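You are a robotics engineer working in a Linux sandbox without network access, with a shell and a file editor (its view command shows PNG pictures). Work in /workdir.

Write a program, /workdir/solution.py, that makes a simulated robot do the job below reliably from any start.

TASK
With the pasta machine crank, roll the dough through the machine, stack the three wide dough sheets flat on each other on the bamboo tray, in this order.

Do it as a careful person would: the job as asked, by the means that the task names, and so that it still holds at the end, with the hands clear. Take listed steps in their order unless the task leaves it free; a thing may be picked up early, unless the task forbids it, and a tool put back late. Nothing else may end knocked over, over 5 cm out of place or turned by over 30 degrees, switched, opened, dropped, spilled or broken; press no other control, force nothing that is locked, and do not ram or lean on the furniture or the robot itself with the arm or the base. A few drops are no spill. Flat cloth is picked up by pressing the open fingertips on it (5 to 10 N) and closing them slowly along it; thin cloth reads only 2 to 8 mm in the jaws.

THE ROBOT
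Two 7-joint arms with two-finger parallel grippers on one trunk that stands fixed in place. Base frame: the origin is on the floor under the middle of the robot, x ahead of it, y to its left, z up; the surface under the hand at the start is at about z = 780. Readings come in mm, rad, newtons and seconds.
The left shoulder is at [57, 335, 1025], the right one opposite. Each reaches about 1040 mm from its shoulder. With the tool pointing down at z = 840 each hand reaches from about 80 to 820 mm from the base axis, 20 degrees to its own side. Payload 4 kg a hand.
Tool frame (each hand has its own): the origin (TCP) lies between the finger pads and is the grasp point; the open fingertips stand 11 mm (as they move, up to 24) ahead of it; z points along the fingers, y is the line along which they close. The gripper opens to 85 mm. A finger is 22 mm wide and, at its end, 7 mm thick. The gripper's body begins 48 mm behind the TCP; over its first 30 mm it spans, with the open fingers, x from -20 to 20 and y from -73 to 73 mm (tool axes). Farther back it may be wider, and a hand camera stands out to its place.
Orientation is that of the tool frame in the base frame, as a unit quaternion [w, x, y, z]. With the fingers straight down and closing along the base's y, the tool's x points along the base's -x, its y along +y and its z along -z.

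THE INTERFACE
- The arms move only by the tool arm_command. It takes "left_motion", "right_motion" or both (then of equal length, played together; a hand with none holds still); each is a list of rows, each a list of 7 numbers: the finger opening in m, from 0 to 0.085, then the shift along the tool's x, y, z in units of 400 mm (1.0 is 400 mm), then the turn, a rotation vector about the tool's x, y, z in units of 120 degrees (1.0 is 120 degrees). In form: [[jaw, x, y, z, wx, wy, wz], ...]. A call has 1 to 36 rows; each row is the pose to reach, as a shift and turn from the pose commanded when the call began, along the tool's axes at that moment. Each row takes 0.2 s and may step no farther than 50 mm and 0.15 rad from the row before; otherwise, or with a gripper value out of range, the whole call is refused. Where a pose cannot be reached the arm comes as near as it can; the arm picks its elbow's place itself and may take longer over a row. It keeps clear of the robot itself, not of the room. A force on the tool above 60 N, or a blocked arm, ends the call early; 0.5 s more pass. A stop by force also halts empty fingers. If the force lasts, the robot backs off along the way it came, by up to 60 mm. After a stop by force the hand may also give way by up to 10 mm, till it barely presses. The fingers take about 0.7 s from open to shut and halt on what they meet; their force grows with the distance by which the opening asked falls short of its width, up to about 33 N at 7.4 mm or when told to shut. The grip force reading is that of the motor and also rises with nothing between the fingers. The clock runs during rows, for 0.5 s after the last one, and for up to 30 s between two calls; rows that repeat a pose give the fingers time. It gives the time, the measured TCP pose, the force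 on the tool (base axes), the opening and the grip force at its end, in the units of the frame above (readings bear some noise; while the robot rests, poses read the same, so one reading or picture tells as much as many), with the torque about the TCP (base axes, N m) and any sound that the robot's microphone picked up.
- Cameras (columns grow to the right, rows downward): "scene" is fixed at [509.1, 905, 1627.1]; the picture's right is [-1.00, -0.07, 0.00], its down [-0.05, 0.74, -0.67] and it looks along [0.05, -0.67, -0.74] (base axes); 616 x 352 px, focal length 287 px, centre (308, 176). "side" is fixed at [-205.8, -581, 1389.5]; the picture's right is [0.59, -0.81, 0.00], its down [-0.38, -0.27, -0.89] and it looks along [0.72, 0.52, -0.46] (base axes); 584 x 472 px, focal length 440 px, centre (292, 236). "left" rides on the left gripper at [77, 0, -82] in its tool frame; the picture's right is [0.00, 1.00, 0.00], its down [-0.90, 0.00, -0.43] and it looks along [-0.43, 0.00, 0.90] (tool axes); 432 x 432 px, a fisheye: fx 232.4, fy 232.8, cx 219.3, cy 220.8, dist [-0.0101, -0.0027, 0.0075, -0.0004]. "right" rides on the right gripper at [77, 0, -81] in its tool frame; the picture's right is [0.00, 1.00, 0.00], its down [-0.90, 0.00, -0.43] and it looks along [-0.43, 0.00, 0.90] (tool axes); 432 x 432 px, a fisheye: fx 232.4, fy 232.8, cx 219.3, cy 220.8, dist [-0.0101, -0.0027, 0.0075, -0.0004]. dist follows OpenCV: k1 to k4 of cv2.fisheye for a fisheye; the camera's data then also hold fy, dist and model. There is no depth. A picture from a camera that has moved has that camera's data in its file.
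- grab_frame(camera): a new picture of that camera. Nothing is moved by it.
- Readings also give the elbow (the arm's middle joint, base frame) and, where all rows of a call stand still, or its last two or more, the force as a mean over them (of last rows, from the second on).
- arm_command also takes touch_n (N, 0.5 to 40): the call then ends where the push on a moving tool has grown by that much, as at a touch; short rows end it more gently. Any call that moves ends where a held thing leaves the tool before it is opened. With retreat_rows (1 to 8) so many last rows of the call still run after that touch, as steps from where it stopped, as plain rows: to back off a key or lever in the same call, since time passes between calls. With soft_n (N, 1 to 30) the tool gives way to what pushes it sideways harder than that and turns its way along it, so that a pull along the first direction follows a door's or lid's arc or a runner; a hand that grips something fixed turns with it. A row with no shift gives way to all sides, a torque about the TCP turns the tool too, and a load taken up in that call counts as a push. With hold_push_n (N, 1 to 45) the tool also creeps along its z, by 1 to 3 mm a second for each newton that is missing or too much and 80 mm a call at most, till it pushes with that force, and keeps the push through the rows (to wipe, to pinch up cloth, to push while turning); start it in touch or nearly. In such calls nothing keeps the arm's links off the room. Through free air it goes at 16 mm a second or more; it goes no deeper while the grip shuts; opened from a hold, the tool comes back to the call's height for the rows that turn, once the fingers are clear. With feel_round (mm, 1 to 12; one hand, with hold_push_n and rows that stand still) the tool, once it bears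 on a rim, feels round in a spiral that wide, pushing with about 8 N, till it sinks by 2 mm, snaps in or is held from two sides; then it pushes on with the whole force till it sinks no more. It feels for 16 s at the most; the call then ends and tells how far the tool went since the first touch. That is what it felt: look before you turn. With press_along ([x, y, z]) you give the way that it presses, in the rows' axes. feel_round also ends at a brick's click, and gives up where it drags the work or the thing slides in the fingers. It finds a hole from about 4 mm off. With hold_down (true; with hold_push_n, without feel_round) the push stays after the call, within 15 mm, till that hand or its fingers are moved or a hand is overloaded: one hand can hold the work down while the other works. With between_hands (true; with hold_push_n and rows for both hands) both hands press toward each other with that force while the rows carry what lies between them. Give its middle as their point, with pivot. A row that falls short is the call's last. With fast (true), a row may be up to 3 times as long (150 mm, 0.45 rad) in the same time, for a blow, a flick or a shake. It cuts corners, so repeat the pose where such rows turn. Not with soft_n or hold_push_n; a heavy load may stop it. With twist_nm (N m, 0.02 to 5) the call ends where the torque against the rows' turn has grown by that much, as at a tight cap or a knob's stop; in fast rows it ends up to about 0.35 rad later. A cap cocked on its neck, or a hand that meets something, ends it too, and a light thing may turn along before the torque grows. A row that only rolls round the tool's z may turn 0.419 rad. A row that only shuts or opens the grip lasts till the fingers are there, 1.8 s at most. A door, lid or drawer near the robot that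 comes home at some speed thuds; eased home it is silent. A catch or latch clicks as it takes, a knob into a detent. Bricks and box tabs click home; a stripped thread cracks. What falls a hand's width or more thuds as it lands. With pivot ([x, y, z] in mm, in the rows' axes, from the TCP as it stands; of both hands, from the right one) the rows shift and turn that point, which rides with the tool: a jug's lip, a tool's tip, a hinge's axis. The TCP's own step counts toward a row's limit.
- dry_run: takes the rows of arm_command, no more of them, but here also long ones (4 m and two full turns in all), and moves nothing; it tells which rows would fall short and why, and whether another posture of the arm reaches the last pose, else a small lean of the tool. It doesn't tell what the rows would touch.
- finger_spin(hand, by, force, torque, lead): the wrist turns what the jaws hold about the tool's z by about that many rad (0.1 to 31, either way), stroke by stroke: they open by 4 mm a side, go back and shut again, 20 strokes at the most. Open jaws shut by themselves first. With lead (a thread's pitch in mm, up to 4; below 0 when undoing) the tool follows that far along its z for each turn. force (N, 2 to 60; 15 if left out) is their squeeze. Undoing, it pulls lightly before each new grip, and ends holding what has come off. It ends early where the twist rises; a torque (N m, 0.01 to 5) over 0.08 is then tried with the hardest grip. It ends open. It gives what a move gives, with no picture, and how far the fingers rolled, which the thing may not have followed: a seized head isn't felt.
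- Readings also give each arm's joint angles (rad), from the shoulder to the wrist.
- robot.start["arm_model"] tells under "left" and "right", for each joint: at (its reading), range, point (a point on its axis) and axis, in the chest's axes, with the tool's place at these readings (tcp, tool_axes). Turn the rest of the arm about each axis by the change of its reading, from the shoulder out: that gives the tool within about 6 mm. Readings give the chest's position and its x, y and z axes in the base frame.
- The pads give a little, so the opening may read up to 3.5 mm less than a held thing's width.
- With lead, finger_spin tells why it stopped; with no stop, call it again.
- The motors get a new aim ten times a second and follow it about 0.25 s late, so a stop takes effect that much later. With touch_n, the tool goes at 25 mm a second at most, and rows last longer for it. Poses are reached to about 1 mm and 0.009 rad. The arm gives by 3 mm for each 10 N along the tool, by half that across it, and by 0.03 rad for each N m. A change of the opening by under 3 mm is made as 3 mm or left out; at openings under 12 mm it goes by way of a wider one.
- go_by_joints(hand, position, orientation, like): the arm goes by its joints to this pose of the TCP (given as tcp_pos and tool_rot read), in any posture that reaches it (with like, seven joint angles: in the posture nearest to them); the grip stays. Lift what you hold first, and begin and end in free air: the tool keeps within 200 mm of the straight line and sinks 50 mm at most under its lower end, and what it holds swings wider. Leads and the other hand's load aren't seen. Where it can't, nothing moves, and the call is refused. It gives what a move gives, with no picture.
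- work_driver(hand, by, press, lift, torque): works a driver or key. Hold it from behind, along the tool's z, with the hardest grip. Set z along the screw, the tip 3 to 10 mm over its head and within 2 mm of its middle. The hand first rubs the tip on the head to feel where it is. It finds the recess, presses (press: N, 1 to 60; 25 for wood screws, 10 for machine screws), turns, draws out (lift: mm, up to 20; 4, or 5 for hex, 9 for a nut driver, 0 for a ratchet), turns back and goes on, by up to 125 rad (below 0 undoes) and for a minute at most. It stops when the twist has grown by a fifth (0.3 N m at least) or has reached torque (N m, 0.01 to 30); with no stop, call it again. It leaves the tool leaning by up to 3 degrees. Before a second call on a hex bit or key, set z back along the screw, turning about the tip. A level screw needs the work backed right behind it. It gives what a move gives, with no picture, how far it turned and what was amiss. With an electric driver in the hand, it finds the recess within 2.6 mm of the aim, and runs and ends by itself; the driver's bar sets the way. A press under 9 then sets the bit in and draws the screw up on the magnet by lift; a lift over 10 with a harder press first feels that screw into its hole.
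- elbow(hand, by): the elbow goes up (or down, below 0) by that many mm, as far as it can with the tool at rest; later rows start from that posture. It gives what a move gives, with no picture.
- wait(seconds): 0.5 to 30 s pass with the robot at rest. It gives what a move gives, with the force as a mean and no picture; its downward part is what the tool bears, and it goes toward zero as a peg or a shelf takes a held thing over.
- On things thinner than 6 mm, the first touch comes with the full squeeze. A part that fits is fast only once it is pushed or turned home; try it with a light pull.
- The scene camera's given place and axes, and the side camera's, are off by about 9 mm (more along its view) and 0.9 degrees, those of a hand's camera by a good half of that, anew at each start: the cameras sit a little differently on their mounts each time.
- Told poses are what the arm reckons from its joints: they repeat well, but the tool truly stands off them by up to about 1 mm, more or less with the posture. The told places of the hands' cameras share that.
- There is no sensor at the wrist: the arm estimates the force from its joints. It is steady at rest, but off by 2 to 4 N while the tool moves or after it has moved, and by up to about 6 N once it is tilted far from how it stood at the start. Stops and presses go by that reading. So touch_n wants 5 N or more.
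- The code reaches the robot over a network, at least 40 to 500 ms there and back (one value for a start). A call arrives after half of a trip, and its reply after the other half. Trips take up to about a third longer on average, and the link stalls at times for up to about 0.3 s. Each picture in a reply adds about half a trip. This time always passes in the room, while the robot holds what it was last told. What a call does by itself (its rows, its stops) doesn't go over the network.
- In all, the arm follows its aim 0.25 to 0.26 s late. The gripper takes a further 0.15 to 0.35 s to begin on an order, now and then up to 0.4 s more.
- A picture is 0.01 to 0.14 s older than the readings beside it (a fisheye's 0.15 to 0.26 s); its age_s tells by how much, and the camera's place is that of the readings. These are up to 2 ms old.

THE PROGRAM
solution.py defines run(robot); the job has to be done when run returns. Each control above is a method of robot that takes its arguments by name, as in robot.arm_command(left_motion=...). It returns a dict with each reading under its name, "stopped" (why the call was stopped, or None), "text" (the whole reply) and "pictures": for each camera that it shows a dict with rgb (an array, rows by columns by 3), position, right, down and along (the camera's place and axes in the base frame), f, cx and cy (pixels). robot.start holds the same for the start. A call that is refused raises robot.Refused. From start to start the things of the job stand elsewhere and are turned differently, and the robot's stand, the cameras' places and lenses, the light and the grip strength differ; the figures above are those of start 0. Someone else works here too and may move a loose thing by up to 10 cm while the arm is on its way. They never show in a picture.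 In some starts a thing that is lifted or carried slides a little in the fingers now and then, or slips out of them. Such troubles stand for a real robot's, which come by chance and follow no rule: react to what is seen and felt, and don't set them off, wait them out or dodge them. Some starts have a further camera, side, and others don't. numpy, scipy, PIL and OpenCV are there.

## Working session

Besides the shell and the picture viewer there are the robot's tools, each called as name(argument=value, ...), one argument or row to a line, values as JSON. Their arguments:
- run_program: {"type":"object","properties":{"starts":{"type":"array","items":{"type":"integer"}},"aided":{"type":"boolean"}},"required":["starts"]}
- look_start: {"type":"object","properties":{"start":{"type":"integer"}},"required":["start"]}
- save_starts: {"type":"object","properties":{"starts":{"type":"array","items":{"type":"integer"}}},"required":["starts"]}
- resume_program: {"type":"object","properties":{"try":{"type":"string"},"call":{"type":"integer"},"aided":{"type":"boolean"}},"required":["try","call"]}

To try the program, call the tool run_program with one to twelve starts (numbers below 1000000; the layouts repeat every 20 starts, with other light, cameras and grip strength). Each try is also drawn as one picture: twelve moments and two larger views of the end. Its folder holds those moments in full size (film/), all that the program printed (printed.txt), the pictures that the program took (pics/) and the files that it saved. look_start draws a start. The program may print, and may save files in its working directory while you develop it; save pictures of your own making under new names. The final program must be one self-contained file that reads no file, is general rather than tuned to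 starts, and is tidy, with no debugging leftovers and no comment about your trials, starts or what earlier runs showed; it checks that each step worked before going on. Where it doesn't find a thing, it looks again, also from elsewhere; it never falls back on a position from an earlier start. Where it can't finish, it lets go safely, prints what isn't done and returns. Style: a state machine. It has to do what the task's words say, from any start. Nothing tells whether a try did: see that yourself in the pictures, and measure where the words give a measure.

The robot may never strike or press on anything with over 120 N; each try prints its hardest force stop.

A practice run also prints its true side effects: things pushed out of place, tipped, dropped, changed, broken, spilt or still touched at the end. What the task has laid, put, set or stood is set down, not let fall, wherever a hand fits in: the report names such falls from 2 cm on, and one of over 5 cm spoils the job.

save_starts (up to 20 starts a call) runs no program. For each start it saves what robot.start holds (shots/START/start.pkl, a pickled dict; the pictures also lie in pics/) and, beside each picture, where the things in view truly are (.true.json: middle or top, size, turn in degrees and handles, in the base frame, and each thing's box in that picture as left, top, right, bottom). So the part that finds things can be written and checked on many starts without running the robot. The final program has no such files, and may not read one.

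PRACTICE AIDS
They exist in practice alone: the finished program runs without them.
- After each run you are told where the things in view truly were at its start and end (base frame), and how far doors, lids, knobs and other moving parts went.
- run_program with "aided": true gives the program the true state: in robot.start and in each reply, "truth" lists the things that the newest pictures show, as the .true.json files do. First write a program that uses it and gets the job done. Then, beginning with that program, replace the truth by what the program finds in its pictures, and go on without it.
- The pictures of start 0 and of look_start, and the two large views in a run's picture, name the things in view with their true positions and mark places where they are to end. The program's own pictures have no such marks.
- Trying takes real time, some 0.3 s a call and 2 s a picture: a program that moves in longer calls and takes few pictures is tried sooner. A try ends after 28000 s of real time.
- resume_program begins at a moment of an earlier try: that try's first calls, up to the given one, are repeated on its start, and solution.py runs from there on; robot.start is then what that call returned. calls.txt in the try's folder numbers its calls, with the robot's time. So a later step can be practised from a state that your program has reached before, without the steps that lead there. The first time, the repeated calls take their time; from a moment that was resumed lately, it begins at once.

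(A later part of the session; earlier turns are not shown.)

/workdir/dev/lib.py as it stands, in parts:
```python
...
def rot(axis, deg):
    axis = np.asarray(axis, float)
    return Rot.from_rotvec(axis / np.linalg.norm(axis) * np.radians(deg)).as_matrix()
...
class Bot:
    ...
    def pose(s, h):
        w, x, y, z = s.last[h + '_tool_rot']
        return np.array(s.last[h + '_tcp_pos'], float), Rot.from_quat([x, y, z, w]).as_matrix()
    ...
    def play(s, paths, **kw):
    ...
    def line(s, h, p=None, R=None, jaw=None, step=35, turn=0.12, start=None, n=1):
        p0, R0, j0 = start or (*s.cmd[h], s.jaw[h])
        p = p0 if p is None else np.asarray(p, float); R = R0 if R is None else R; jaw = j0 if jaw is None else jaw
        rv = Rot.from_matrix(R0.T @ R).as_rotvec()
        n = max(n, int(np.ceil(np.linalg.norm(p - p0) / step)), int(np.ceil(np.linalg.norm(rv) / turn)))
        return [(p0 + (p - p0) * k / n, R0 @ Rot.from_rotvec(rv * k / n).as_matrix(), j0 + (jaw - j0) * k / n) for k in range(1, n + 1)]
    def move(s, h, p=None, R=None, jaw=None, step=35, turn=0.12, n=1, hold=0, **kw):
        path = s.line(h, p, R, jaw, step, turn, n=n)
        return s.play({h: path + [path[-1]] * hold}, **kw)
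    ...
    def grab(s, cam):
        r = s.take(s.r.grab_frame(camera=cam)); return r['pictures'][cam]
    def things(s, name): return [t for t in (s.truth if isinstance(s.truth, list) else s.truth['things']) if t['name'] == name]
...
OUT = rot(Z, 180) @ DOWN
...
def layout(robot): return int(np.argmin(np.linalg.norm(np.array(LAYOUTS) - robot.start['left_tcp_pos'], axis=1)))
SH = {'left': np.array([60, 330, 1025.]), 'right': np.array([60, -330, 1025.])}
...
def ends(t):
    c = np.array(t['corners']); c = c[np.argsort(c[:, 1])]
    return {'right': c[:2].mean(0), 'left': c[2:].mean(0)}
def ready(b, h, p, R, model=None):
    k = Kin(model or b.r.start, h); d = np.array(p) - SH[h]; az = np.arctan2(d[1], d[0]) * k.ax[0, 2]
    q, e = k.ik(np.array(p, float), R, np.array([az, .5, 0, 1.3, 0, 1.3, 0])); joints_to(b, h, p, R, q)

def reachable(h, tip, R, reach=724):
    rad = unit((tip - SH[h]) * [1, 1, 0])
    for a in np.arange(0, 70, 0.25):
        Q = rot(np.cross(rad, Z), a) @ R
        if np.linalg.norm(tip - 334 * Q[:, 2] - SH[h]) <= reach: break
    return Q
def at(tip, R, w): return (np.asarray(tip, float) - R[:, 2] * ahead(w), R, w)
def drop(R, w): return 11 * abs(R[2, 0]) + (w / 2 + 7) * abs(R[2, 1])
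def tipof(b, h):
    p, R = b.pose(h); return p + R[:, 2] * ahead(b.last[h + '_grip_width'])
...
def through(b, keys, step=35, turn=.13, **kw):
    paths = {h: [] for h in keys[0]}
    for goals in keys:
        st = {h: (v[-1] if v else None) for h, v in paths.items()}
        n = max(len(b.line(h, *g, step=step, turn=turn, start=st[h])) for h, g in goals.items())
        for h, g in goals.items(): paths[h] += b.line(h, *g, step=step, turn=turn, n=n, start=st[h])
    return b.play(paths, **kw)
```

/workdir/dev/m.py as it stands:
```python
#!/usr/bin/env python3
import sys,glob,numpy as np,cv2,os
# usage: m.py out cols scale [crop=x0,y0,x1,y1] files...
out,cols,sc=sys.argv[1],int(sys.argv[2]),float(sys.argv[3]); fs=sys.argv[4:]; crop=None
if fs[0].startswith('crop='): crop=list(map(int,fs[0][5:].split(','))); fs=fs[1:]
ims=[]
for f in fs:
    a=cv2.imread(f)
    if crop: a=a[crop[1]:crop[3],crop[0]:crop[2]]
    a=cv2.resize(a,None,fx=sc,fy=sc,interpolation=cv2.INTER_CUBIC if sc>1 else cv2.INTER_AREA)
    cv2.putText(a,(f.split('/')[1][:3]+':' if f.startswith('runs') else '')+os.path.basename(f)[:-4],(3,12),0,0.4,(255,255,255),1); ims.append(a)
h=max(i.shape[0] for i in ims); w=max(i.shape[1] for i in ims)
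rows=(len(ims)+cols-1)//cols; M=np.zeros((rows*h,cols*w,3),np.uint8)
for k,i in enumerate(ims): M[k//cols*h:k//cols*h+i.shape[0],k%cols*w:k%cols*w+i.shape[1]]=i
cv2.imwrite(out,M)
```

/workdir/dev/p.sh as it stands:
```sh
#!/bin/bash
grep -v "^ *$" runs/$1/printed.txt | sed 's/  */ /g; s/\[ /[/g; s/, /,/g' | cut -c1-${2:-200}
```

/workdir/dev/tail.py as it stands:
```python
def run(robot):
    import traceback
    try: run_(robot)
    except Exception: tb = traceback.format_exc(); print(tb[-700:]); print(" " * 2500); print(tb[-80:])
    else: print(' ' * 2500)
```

run_program(
  starts=[2,16,18,5],
  aided=true,
)

```text
start 2: the program ran to its end; ended at 103 s after 33 calls; force stops 0; side effects: none; picture: runs/015_start2/film.png
truly, at the start (base frame, mm): pasta machine crank middle [503.0, -495.0, 871.0], turned to -0.0 degrees (shut 0.0, open 360.0); flattened dough piece middle [532.0, -547.0, 901.0]; dough sheet middle [804.0, -276.0, 782.0]; dough sheet middle [740.0, -286.0, 782.0]; dough sheet middle [676.0, -285.0, 782.0]; bamboo tray middle [645.0, 463.0, 796.0], turned -94.0 degrees; purple spatula middle [522.0, -296.0, 784.0], turned -151.0 degrees; dough lump middle [616.0, 74.0, 827.0]; floury dough bowl middle [608.0, 58.0, 827.0], turned -90.0 degrees; plain roller middle [566.0, -548.0, 880.0], turned to -0.0 degrees (shut 0.0, open 360.0); thickness dial middle [668.0, -536.0, 880.0], turned to 45.0 degrees (shut 0.0, open 270.0); left wide noodle roller middle [563.0, -600.0, 887.0], turned to 0.0 degrees (shut 0.0, open 360.0); right wide noodle roller middle [562.0, -617.0, 887.0], turned to 0.0 degrees (shut 0.0, open 360.0); left fine noodle roller middle [561.0, -635.0, 887.0], turned to 0.0 degrees (shut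 0.0, open 360.0); right fine noodle roller middle [560.0, -652.0, 887.0], turned to 0.0 degrees (shut 0.0, open 360.0); dough ball middle [797.0, 105.0, 797.0]
truly, at the end (base frame, mm): pasta machine crank middle [503.0, -495.0, 871.0], turned to -0.0 degrees (shut 0.0, open 360.0); flattened dough piece middle [532.0, -547.0, 901.0]; dough sheet middle [783.0, -242.0, 791.0]; dough sheet middle [709.0, -196.0, 788.0]; dough sheet middle [677.0, -284.0, 783.0]; bamboo tray middle [645.0, 463.0, 796.0], turned -94.0 degrees; purple spatula middle [522.0, -296.0, 784.0], turned -151.0 degrees; thickness dial middle [668.0, -536.0, 880.0], turned to 45.0 degrees (shut 0.0, open 270.0); plain roller middle [566.0, -548.0, 880.0], turned to -0.0 degrees (shut 0.0, open 360.0); baking powder lid middle [750.0, -585.0, 884.0], turned 100.0 degrees; left wide noodle roller middle [563.0, -600.0, 887.0], turned to 0.0 degrees (shut 0.0, open 360.0); pepper packet middle [813.0, -526.0, 820.0]; baking powder tub middle [750.0, -585.0, 835.0], turned 100.0 degrees; right wide noodle roller middle [562.0, -617.0, 887.0], turned to 0.0 degrees (shut 0.0, open 360.0); steel mixing bowl middle [600.0, 925.0, 842.0], turned -90.0 degrees; left fine noodle roller middle [561.0, -635.0, 887.0], turned to 0.0 degrees (shut 0.0, open 360.0)
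truly, parts that move: pasta machine crank turns from 0 (shut) to 360 (open) degrees: -0 at the start, -0 to -0 on the way, -0 at the end; plain roller turns from 0 (shut) to 360 (open) degrees: -0 at the start, -0 to -0 on the way, -0 at the end; thickness dial turns from 0 (shut) to 270 (open) degrees: 45 at the start, 45 to 45 on the way, 45 at the end; left wide noodle roller turns from 0 (shut) to 360 (open) degrees: 0 at the start, 0 to 0 on the way, 0 at the end; right wide noodle roller turns from 0 (shut) to 360 (open) degrees: 0 at the start, 0 to 0 on the way, 0 at the end; left fine noodle roller turns from 0 (shut) to 360 (open) degrees: 0 at the start, 0 to 0 on the way, 0 at the end; right fine noodle roller turns from 0 (shut) to 360 (open) degrees: 0 at the start, 0 to 0 on the way, 0 at the end

start 16: the program ran to its end; ended at 74 s after 24 calls; force stops 0; side effects: none; picture: runs/015_start16/film.png
truly, at the start (base frame, mm): pasta machine crank middle [503.0, -495.0, 871.0], turned to -0.0 degrees (shut 0.0, open 360.0); flattened dough piece middle [532.0, -547.0, 901.0]; dough sheet middle [804.0, -276.0, 782.0]; dough sheet middle [740.0, -286.0, 782.0]; dough sheet middle [676.0, -285.0, 782.0]; bamboo tray middle [662.0, 468.0, 796.0], turned -88.0 degrees; purple spatula middle [522.0, -296.0, 784.0], turned -151.0 degrees; dough lump middle [616.0, 74.0, 827.0]; floury dough bowl middle [608.0, 58.0, 827.0], turned -90.0 degrees; plain roller middle [566.0, -548.0, 880.0], turned to -0.0 degrees (shut 0.0, open 360.0); thickness dial middle [668.0, -536.0, 880.0], turned to 45.0 degrees (shut 0.0, open 270.0); left wide noodle roller middle [563.0, -600.0, 887.0], turned to 0.0 degrees (shut 0.0, open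 360.0); right wide noodle roller middle [562.0, -617.0, 887.0], turned to 0.0 degrees (shut 0.0, open 360.0); left fine noodle roller middle [561.0, -635.0, 887.0], turned to 0.0 degrees (shut 0.0, open 360.0); right fine noodle roller middle [560.0, -652.0, 887.0], turned to 0.0 degrees (shut 0.0, open 360.0)
truly, at the end (base frame, mm): pasta machine crank middle [503.0, -495.0, 871.0], turned to -0.0 degrees (shut 0.0, open 360.0); flattened dough piece middle [532.0, -547.0, 901.0]; dough sheet middle [793.0, -246.0, 787.0]; dough sheet middle [569.0, 401.0, 797.0]; dough sheet middle [673.0, -278.0, 782.0]; bamboo tray middle [662.0, 468.0, 796.0], turned -88.0 degrees; dough ball middle [864.0, -93.0, 795.0]; dough ball middle [910.0, -85.0, 795.0]; dough ball middle [862.0, -39.0, 795.0]; dough ball middle [909.0, -37.0, 796.0]; dough ball middle [867.0, 9.0, 797.0]; dough ball middle [911.0, 16.0, 796.0]; dough ball middle [811.0, 57.0, 797.0]; dough ball middle [859.0, 54.0, 795.0]; steel mixing bowl middle [600.0, 925.0, 842.0], turned -90.0 degrees; purple spatula middle [522.0, -296.0, 784.0], turned -151.0 degrees
truly, parts that move: pasta machine crank turns from 0 (shut) to 360 (open) degrees: -0 at the start, -0 to -0 on the way, -0 at the end; plain roller turns from 0 (shut) to 360 (open) degrees: -0 at the start, -0 to -0 on the way, -0 at the end; thickness dial turns from 0 (shut) to 270 (open) degrees: 45 at the start, 45 to 45 on the way, 45 at the end; left wide noodle roller turns from 0 (shut) to 360 (open) degrees: 0 at the start, 0 to 0 on the way, 0 at the end; right wide noodle roller turns from 0 (shut) to 360 (open) degrees: 0 at the start, 0 to 0 on the way, 0 at the end; left fine noodle roller turns from 0 (shut) to 360 (open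) degrees: 0 at the start, 0 to 0 on the way, 0 at the end; right fine noodle roller turns from 0 (shut) to 360 (open) degrees: 0 at the start, 0 to 0 on the way, 0 at the end

start 18: the program ran to its end; ended at 80 s after 24 calls; force stops 0; side effects: dough sheet is still touched; picture: runs/015_start18/film.png
truly, at the start (base frame, mm): pasta machine crank middle [503.0, -595.0, 871.0], turned to -0.0 degrees (shut 0.0, open 360.0); flattened dough piece middle [532.0, -647.0, 901.0]; dough sheet middle [804.0, -376.0, 782.0]; dough sheet middle [740.0, -385.0, 782.0]; dough sheet middle [676.0, -385.0, 782.0]; bamboo tray middle [680.0, 353.0, 796.0], turned -87.0 degrees; dough lump middle [616.0, -26.0, 827.0]; floury dough bowl middle [608.0, -42.0, 827.0], turned -90.0 degrees; purple spatula middle [522.0, -396.0, 784.0], turned -151.0 degrees; plain roller middle [566.0, -648.0, 880.0], turned to -0.0 degrees (shut 0.0, open 360.0); left wide noodle roller middle [563.0, -699.0, 887.0], turned to 0.0 degrees (shut 0.0, open 360.0); thickness dial middle [668.0, -636.0, 880.0], turned to 45.0 degrees (shut 0.0, open 270.0); right wide noodle roller middle [562.0, -716.0, 887.0], turned to 0.0 degrees (shut 0.0, open 360.0); dough ball middle [797.0, 5.0, 797.0]; left fine noodle roller middle [561.0, -735.0, 887.0], turned to 0.0 degrees (shut 0.0, open 360.0); right fine noodle roller middle [560.0, -752.0, 887.0], turned to 0.0 degrees (shut 0.0, open 360.0)
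truly, at the end (base frame, mm): pasta machine crank middle [503.0, -595.0, 871.0], turned to -0.0 degrees (shut 0.0, open 360.0); flattened dough piece middle [532.0, -647.0, 901.0]; dough sheet middle [797.0, -374.0, 792.0]; dough sheet middle [584.0, 281.0, 796.0]; dough sheet middle [673.0, -379.0, 782.0]; bamboo tray middle [680.0, 353.0, 796.0], turned -87.0 degrees; dough ball middle [864.0, -193.0, 795.0]; dough ball middle [910.0, -185.0, 795.0]; bowl of dusting flour middle [320.0, 860.0, 814.0], turned -90.0 degrees; margarine lid middle [865.0, -662.0, 866.0], turned -65.0 degrees; thickness dial middle [668.0, -636.0, 880.0], turned to 45.0 degrees (shut 0.0, open 270.0); purple spatula middle [522.0, -396.0, 784.0], turned -151.0 degrees; dough ball middle [862.0, -139.0, 795.0]; steel mixing bowl middle [600.0, 825.0, 842.0], turned -90.0 degrees; blue plastic basin middle [814.0, -686.0, 829.0], turned -90.0 degrees; dough ball middle [909.0, -137.0, 796.0]
truly, parts that move: pasta machine crank turns from 0 (shut) to 360 (open) degrees: -0 at the start, -0 to -0 on the way, -0 at the end; plain roller turns from 0 (shut) to 360 (open) degrees: -0 at the start, -0 to -0 on the way, -0 at the end; left wide noodle roller turns from 0 (shut) to 360 (open) degrees: 0 at the start, 0 to 0 on the way, 0 at the end; thickness dial turns from 0 (shut) to 270 (open) degrees: 45 at the start, 45 to 45 on the way, 45 at the end; right wide noodle roller turns from 0 (shut) to 360 (open) degrees: 0 at the start, 0 to 0 on the way, 0 at the end; left fine noodle roller turns from 0 (shut) to 360 (open) degrees: 0 at the start, 0 to 0 on the way, 0 at the end; right fine noodle roller turns from 0 (shut) to 360 (open) degrees: 0 at the start, 0 to 0 on the way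, 0 at the end; kitchen scale tare button slides from 0 (shut) to 2 (open) mm: -0 at the start, -0 to -0 on the way, -0 at the end

start 5: the program ran to its end; ended at 83 s after 25 calls; force stops 0; side effects: none; picture: runs/015_start5/film.png
truly, at the start (base frame, mm): pasta machine crank middle [503.0, -595.0, 871.0], turned to -0.0 degrees (shut 0.0, open 360.0); flattened dough piece middle [532.0, -647.0, 901.0]; dough sheet middle [804.0, -376.0, 782.0]; dough sheet middle [740.0, -386.0, 782.0]; dough sheet middle [676.0, -385.0, 782.0]; bamboo tray middle [678.0, 338.0, 796.0], turned -87.0 degrees; plain roller middle [566.0, -648.0, 880.0], turned to -0.0 degrees (shut 0.0, open 360.0); purple spatula middle [522.0, -396.0, 784.0], turned -151.0 degrees; left wide noodle roller middle [563.0, -700.0, 887.0], turned to 0.0 degrees (shut 0.0, open 360.0); thickness dial middle [668.0, -636.0, 880.0], turned to 45.0 degrees (shut 0.0, open 270.0); right wide noodle roller middle [562.0, -717.0, 887.0], turned to 0.0 degrees (shut 0.0, open 360.0); left fine noodle roller middle [561.0, -735.0, 887.0], turned to 0.0 degrees (shut 0.0, open 360.0); dough lump middle [616.0, -26.0, 827.0]; floury dough bowl middle [608.0, -42.0, 827.0], turned -90.0 degrees; right fine noodle roller middle [560.0, -752.0, 887.0], turned to 0.0 degrees (shut 0.0, open 360.0); baking powder lid middle [750.0, -685.0, 884.0], turned 100.0 degrees
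truly, at the end (base frame, mm): pasta machine crank middle [503.0, -595.0, 871.0], turned to -0.0 degrees (shut 0.0, open 360.0); flattened dough piece middle [532.0, -647.0, 901.0]; dough sheet middle [658.0, -287.0, 789.0]; dough sheet middle [738.0, -382.0, 782.0]; dough sheet middle [684.0, -366.0, 791.0]; bamboo tray middle [678.0, 338.0, 796.0], turned -87.0 degrees; purple spatula middle [522.0, -396.0, 784.0], turned -151.0 degrees; thickness dial middle [668.0, -636.0, 880.0], turned to 45.0 degrees (shut 0.0, open 270.0); bowl of dusting flour middle [320.0, 860.0, 814.0], turned -90.0 degrees; plain roller middle [566.0, -648.0, 880.0], turned to -0.0 degrees (shut 0.0, open 360.0); steel mixing bowl middle [600.0, 825.0, 842.0], turned -90.0 degrees; baking powder lid middle [750.0, -685.0, 884.0], turned 100.0 degrees; left wide noodle roller middle [563.0, -700.0, 887.0], turned to 0.0 degrees (shut 0.0, open 360.0); pepper packet middle [813.0, -626.0, 820.0]; baking powder tub middle [750.0, -685.0, 835.0], turned 100.0 degrees; right wide noodle roller middle [562.0, -717.0, 887.0], turned to 0.0 degrees (shut 0.0, open 360.0)
truly, parts that move: pasta machine crank turns from 0 (shut) to 360 (open) degrees: -0 at the start, -0 to -0 on the way, -0 at the end; plain roller turns from 0 (shut) to 360 (open) degrees: -0 at the start, -0 to -0 on the way, -0 at the end; left wide noodle roller turns from 0 (shut) to 360 (open) degrees: 0 at the start, 0 to 0 on the way, 0 at the end; thickness dial turns from 0 (shut) to 270 (open) degrees: 45 at the start, 45 to 45 on the way, 45 at the end; right wide noodle roller turns from 0 (shut) to 360 (open) degrees: 0 at the start, 0 to 0 on the way, 0 at the end; left fine noodle roller turns from 0 (shut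) to 360 (open) degrees: 0 at the start, 0 to 0 on the way, 0 at the end; right fine noodle roller turns from 0 (shut) to 360 (open) degrees: 0 at the start, 0 to 0 on the way, 0 at the end
```

```bash
cd /workdir; for s in 2 16 18 5; do echo == $s; dev/p.sh 015_start$s 150 | tail -n +5; done; python dev/m.py /tmp/a.png 6 0.7 $(ls runs/015_start{2,16,18,5}/pics/0*_{left,right}.png | grep -v 000_)
```

```text
== 2
 pinch 35s z=781 5.5/0.1 top=798 [[23,-22,0],[-41,-26,0],[-27,155,0],[26,164,0]] 
 lift 50s z=951 6.0/0.0 top=806 [[-21,59,-170],[26,67,-169],[-44,-104,-168],[25,-120,-168]] stopped in row 15 (right hand): the held thing left the to
LOST
 pinch 80s z=782 5.3/0.0 top=793 [[30,-16,2],[-24,-27,0],[26,159,0],[-17,161,0]] 
 lift 98s z=967 5.5/0.0 top=983 [[-12,-31,-26],[-25,-3,-44],[44,-2,-165],[44,0,-182]] 
 carried 103s z=970 5.5/0.1 top=828 [[34,15,-168],[59,-20,-174],[125,-44,-188],[136,54,-182]] stopped in row 5 (right hand): the held thing left the t
 laid 123s z=799 5.5/0.0 top=812 [[183,-518,-13],[264,-509,-9],[213,-620,-6],[265,-627,-18]] 
 free 126s z=852 20.4/0.1 top=812 [[191,-509,-65],[272,-500,-61],[221,-611,-58],[273,-618,-70]] 
 pinch 153s z=782 5.5/0.1 top=793 [[-27,-19,0],[35,-16,0],[-24,148,0],[20,162,0]] 
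 lift 167s z=967 6.0/0.1 top=977 [[-36,-6,5],[16,-33,-20],[19,2,-43],[-42,11,-169]] 
 carried 171s z=965 6.0/0.0 top=834 [[33,-28,-148],[17,26,-169],[-67,3,-165],[-32,-36,-176]] stopped in row 1 (right hand): the held thing left the to
 laid 190s z=800 6.0/0.1 top=812 [[181,-517,-14],[262,-508,-10],[218,-625,-8],[262,-626,-20]] 
 free 192s z=853 19.9/0.0 top=812 [[189,-510,-67],[270,-501,-63],[226,-618,-61],[270,-619,-73]] 
== 16
 pinch 27s z=782 3.6/3.7 top=795 [[32,-11,-1],[-39,-28,-1],[-27,137,-1],[26,146,-1]] 
 lift 42s z=970 6.8/0.1 top=796 [[-26,35,-189],[27,44,-189],[25,-124,-187],[-42,-129,-189]] 
LOST
 pinch 64s z=782 5.8/1.7 top=793 [[29,-21,0],[-33,-23,-1],[26,141,-1],[-17,143,-1]] 
 lift 82s z=966 5.0/1.1 top=977 [[35,-12,-7],[-26,-22,-16],[-22,22,-143],[32,24,-151]] 
 carried 102s z=992 5.0/1.0 top=1002 [[-30,21,-17],[27,-20,-22],[-3,32,-125],[-2,-34,-199]] 
 laid 118s z=799 5.0/0.2 top=810 [[28,-25,-8],[-27,30,-3],[84,114,5],[120,86,-5]] 
 free 123s z=852 20.2/0.0 top=809 [[-18,38,-56],[38,-16,-61],[93,122,-48],[129,93,-59]] 
 pinch 151s z=782 5.0/0.0 top=796 [[-28,-19,0],[39,-13,0],[-28,124,0],[20,144,0]] 
 lift 166s z=965 5.0/0.0 top=818 [[19,32,-182],[-32,38,-182],[30,-62,-184],[-26,-91,-176]] stopped in row 15 (right hand): the held thing left the too
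LOST
== 18
 pinch 34s z=782 5.5/0.4 top=794 [[33,-18,0],[-39,-33,1],[-27,135,-1],[26,144,-1]] 
 lift 44s z=814 5.5/0.1 top=795 [[29,-32,-32],[-41,-42,-29],[-26,126,-32],[27,135,-32]] stopped in row 3 (right hand): the held thing left the tool; t
LOST
 pinch 77s z=782 4.1/4.7 top=797 [[33,-16,2],[-33,-22,0],[27,141,0],[-16,143,0]] 
 lift 101s z=968 3.5/3.1 top=984 [[-35,3,-7],[-23,-28,-12],[38,-10,-1],[31,9,-131]] 
 carried 125s z=991 3.5/3.7 top=1005 [[-32,6,-20],[23,-31,-12],[4,40,-154],[39,2,-155]] 
 laid 144s z=800 3.5/2.4 top=815 [[-37,-2,-8],[22,-34,-5],[87,120,-3],[125,85,-2]] 
 free 151s z=852 19.7/0.1 top=812 [[11,-24,-60],[-30,6,-61],[95,130,-57],[133,94,-55]] 
 pinch 189s z=782 5.5/0.0 top=795 [[-30,-22,-1],[39,-15,1],[-28,122,0],[20,142,0]] 
 lift 197s z=815 5.5/0.1 top=826 [[0,-44,-32],[-34,-46,-24],[-23,116,-33],[20,130,-32]] stopped in row 3 (right hand): the held thing left the tool; t
LOST
== 5
 pinch 37s z=782 6.0/0.1 top=793 [[26,-33,0],[-36,-38,0],[-27,134,0],[26,143,0]] 
 lift 51s z=947 6.0/0.0 top=823 [[-17,40,-166],[24,54,-166],[34,-106,-161],[1,-109,-165]] stopped in row 14 (right hand): the held thing left the tool
LOST
 pinch 90s z=782 6.0/0.0 top=822 [[-33,-11,6],[-71,-10,0],[-40,148,0],[-82,134,0]] 
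 lift 98s z=809 6.0/0.1 top=822 [[-31,-19,-20],[-69,-18,-26],[-38,140,-27],[-80,126,-27]] stopped in row 3 (right hand): the held thing left the tool;
LOST
 pinch 121s z=782 5.6/0.2 top=792 [[-28,-32,1],[17,-48,0],[-25,125,0],[19,139,0]] 
 lift 135s z=965 5.6/0.9 top=977 [[-38,-22,-9],[23,-14,-42],[19,1,-50],[-54,5,-140]] 
 carried 142s z=967 5.6/0.1 top=821 [[34,-2,-186],[76,10,-186],[44,-148,-185],[82,-149,-179]] stopped in row 7 (right hand): the held thing left the t
 laid 166s z=801 5.6/0.0 top=799 [[144,-455,-10],[189,-488,-19],[69,-533,-16],[91,-568,-11]] 
 free 169s z=854 19.6/0.0 top=799 [[152,-446,-63],[197,-479,-72],[77,-524,-69],[99,-559,-64]] 
```

```bash
cd /workdir && python dev/m.py /tmp/a.png 4 1 $(ls runs/015_start{16,18}/pics/0*_{left,right}.png | grep -v 000_); grep -h "held thing" runs/015_start2/printed.txt | head -1 | cut -c100-
```

```text
68]] stopped in row 15 (right hand): the held thing left the tool; the commanded pose is now the measured one
```

View /tmp/a.png

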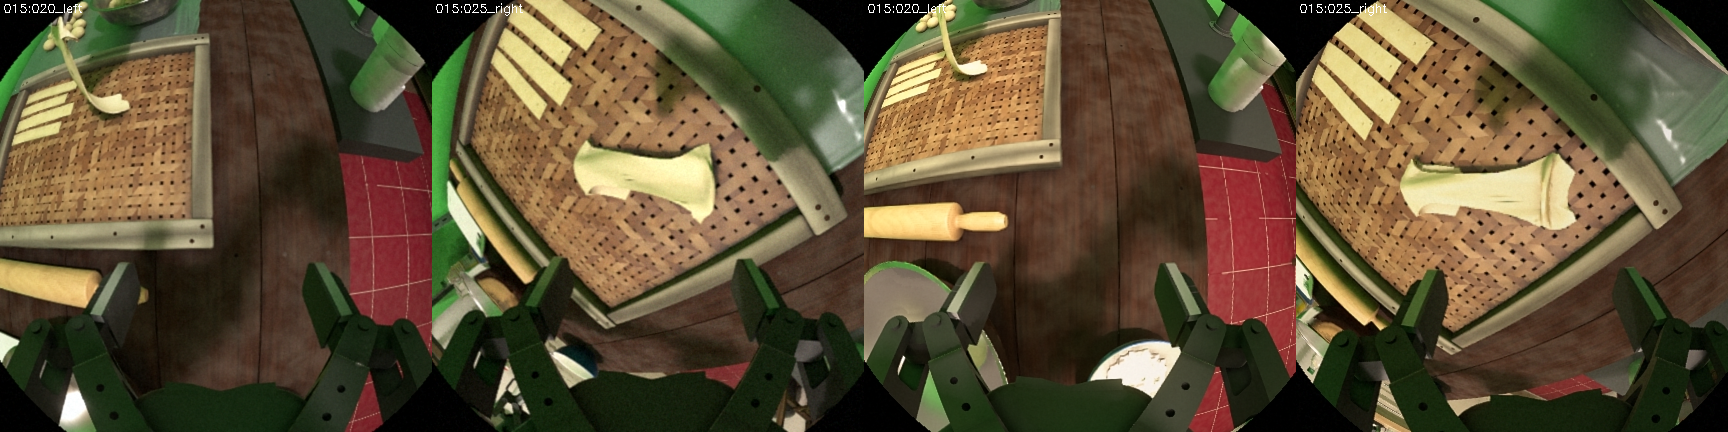

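```bash
cd /workdir
cat >> dev/lib.py <<'EOF'
from scipy.ndimage import gaussian_filter1d
def flow(b, h, keys, w, sigma=1.3, yaw0=0, **kw):
    """keys: (tip, yaw, mm per row)"""
    K = np.array([[*tipof(b, h), yaw0]] + [[*p, a] for p, a, v in keys]); slow = 1.0
    while True:
        t = np.r_[0, np.cumsum(np.linalg.norm(np.diff(K[:, :3], axis=0), axis=1) / [k[2] for k in keys])] * slow
        u = np.arange(-2.2 * sigma, t[-1] + 2.2 * sigma + 1, .1); S = np.array([np.interp(u, t, K[:, k]) for k in range(4)]).T
        S = gaussian_filter1d(S, sigma * 10, axis=0, mode='nearest')[10::10]; S[-1] = K[-1]
        rad = S[:, :3] - SH[h]; d = np.hypot(rad[:, 0], rad[:, 1]); D = np.linalg.norm(rad, axis=1)
        need = np.maximum(0, np.arctan2(d, -rad[:, 2]) - np.arccos(np.clip((D ** 2 + 334 ** 2 - 724 ** 2) / (2 * 334 * D), -1, 1)))
        i = np.arange(len(S)); need = (need[None] - .09 * abs(i[:, None] - i[None])).max(1)
        P = [at(s[:3], rot(np.cross(r * [1, 1, 0], Z), np.degrees(a)) @ rot(Z, s[3]) @ OUT, w) for s, r, a in zip(S, rad, need)]
        Q = [b.cmd[h]] + P
        if all(np.linalg.norm(p[0] - q[0]) < 49 and Rot.from_matrix(p[1].T @ q[1]).magnitude() < .145 for p, q in zip(Q[1:], Q[2:])): break
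        slow *= 1.05
    return b.play({h: b.line(h, *P[0]) + P[1:]}, **kw), len(P)
EOF
cat > dev/e13.py <<'EOF'
VAR = {2: 'ramp4', 16: 'ramp2.5', 18: 'ease4.5', 5: 'stair', 1: 'stair', 4: 'ease3', 6: 'ramp4', 11: 'ramp0'}
def run_(robot):
    b = Bot(robot); h = 'right'; w0, s0, sh = 60, 40, 16; mode = VAR[layout(robot)]; print(mode)
    sheets = sorted(b.things('dough sheet'), key=lambda t: t['centre'][0]); tray = b.things('bamboo tray')[0]
    T = rot(Z, tray['yaw'] + 90); corner = np.array(tray['centre']) + T @ [-210, -175, 0]; corner[2] = 790
    ready(b, 'left', [400, 750, 1000], rot(Z, -70) @ rot(Y, -50) @ OUT); ready(b, 'right', [560, -330, 1030], OUT)
    for i, t in enumerate(sheets):
        c = np.array(t['centre']); e = np.array([c[0], ends(t)['right'][1], 780]); tip = e + Y * s0
        def wg(): l = b.last; return f"{l[h + '_grip_width']}/{l[h + '_grasp_force']}"
        def st(tag):
            p = tipof(b, h); l = b.last; s = min(b.things('dough sheet'), key=lambda k: min(np.linalg.norm(np.array(q) - p) for q in k['corners']) - k['centre'][2] * 6)
            k = np.sort(np.linalg.norm(np.array(s['corners']) - p, axis=1))
            print(f"{tag} {wg()} h{s['top_z']-p[2]:.0f} c{np.linalg.norm(s['centre']-p):.0f} L{k[-1]:.0f}", (l['stopped'] or '')[11:60], end=' | ', flush=True); return s
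        R = reachable(h, tip + Z * 8, OUT, 731)
        P = lambda w, up: at(tip + sh * Y * min(1, (w0 - w) / (w0 - 8)) + Z * (up + drop(R, 0)), R, w)
        Q = lambda p, w, B=OUT: {h: at(p, reachable(h, p, B), w)}
        through(b, [Q(tip + [-15, 0, 45], w0), {h: P(w0, 7)}], step=30)
        b.move(h, P(w0, -6)[0], R, touch_n=5, step=2); dz = b.pose(h)[0][2] - P(w0, 0)[0][2]
        gap = 6 if mode == 'stair' else 8 if mode[0] == 'e' else float(mode[4:])
        b.play({h: [P(w, dz) for w in np.r_[np.linspace(w0, gap, int((w0 - gap) / 3.3) + 1)[1:], gap, gap]]}, hold_push_n=5, press_along=list(map(float, -R[2]))); print(); st('pinch')
        b.play({h: [P(gap, 4)] * 3}); print(wg(), end=' ')
        if mode[0] == 'e':
            gap = float(mode[4:])
            for k in range(3): b.play({h: [P(gap, 4)]}); print(wg(), end=' ')
        if mode == 'stair':
            while b.last[h + '_grasp_force'] < 1.5 and gap > 2.5:
                gap -= 1.2; b.play({h: [P(gap, 4)] * 4}); print(f'{gap:.1f}:' + wg(), end=' ')
        tip = tip + sh * Y
        prof = [(0, 15), (6, 30), (18, 50), (40, 80), (68, 110), (92, 140), (98, 195)]
        r, n = flow(b, h, [(tip + [0, d, z], 0, 22) for d, z in prof], gap); s = st('lift')
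        if s['top_z'] < 850: continue
        yaw = -45; B = rot(Z, yaw) @ OUT; d = rot(Z, yaw) @ Y; goal = corner + T @ [60, 60, 2 * i]
        r, n = flow(b, h, [([450, tip[1] + 190, 985], 0, 47), ([430, tip[1] + 450, 1000], yaw / 2, 47), (goal + d * 160 + Z * 195, yaw, 47)], gap); s = st(f'carry{n}'); b.grab('left')
        if s['top_z'] < 850: continue
        flow(b, h, [(goal + d * k + Z * z, yaw, 16) for k, z in [(160, 175), (85, 125)] + prof[-4::-1] + [(-3, 7)]], gap, yaw0=yaw); st('laid')
        through(b, [Q(goal - d * 3 + Z * 9, 20, B)] * 3 + [Q(goal - d * 15 + Z * 60, 20, B)], step=12); s = st('free')
        if s['top_z'] > 835: print('STUCK'); b.grab(h); return
        through(b, [Q(goal + Z * 130, 85, B)]); b.grab(h)
        through(b, [Q(np.array([450, 0, 1000.]), 40), Q(np.array([640, c[1] - 30, 950.]), 40)])
EOF
cat dev/lib.py dev/e13.py dev/tail.py > solution.py
```

```text
(no output)
```

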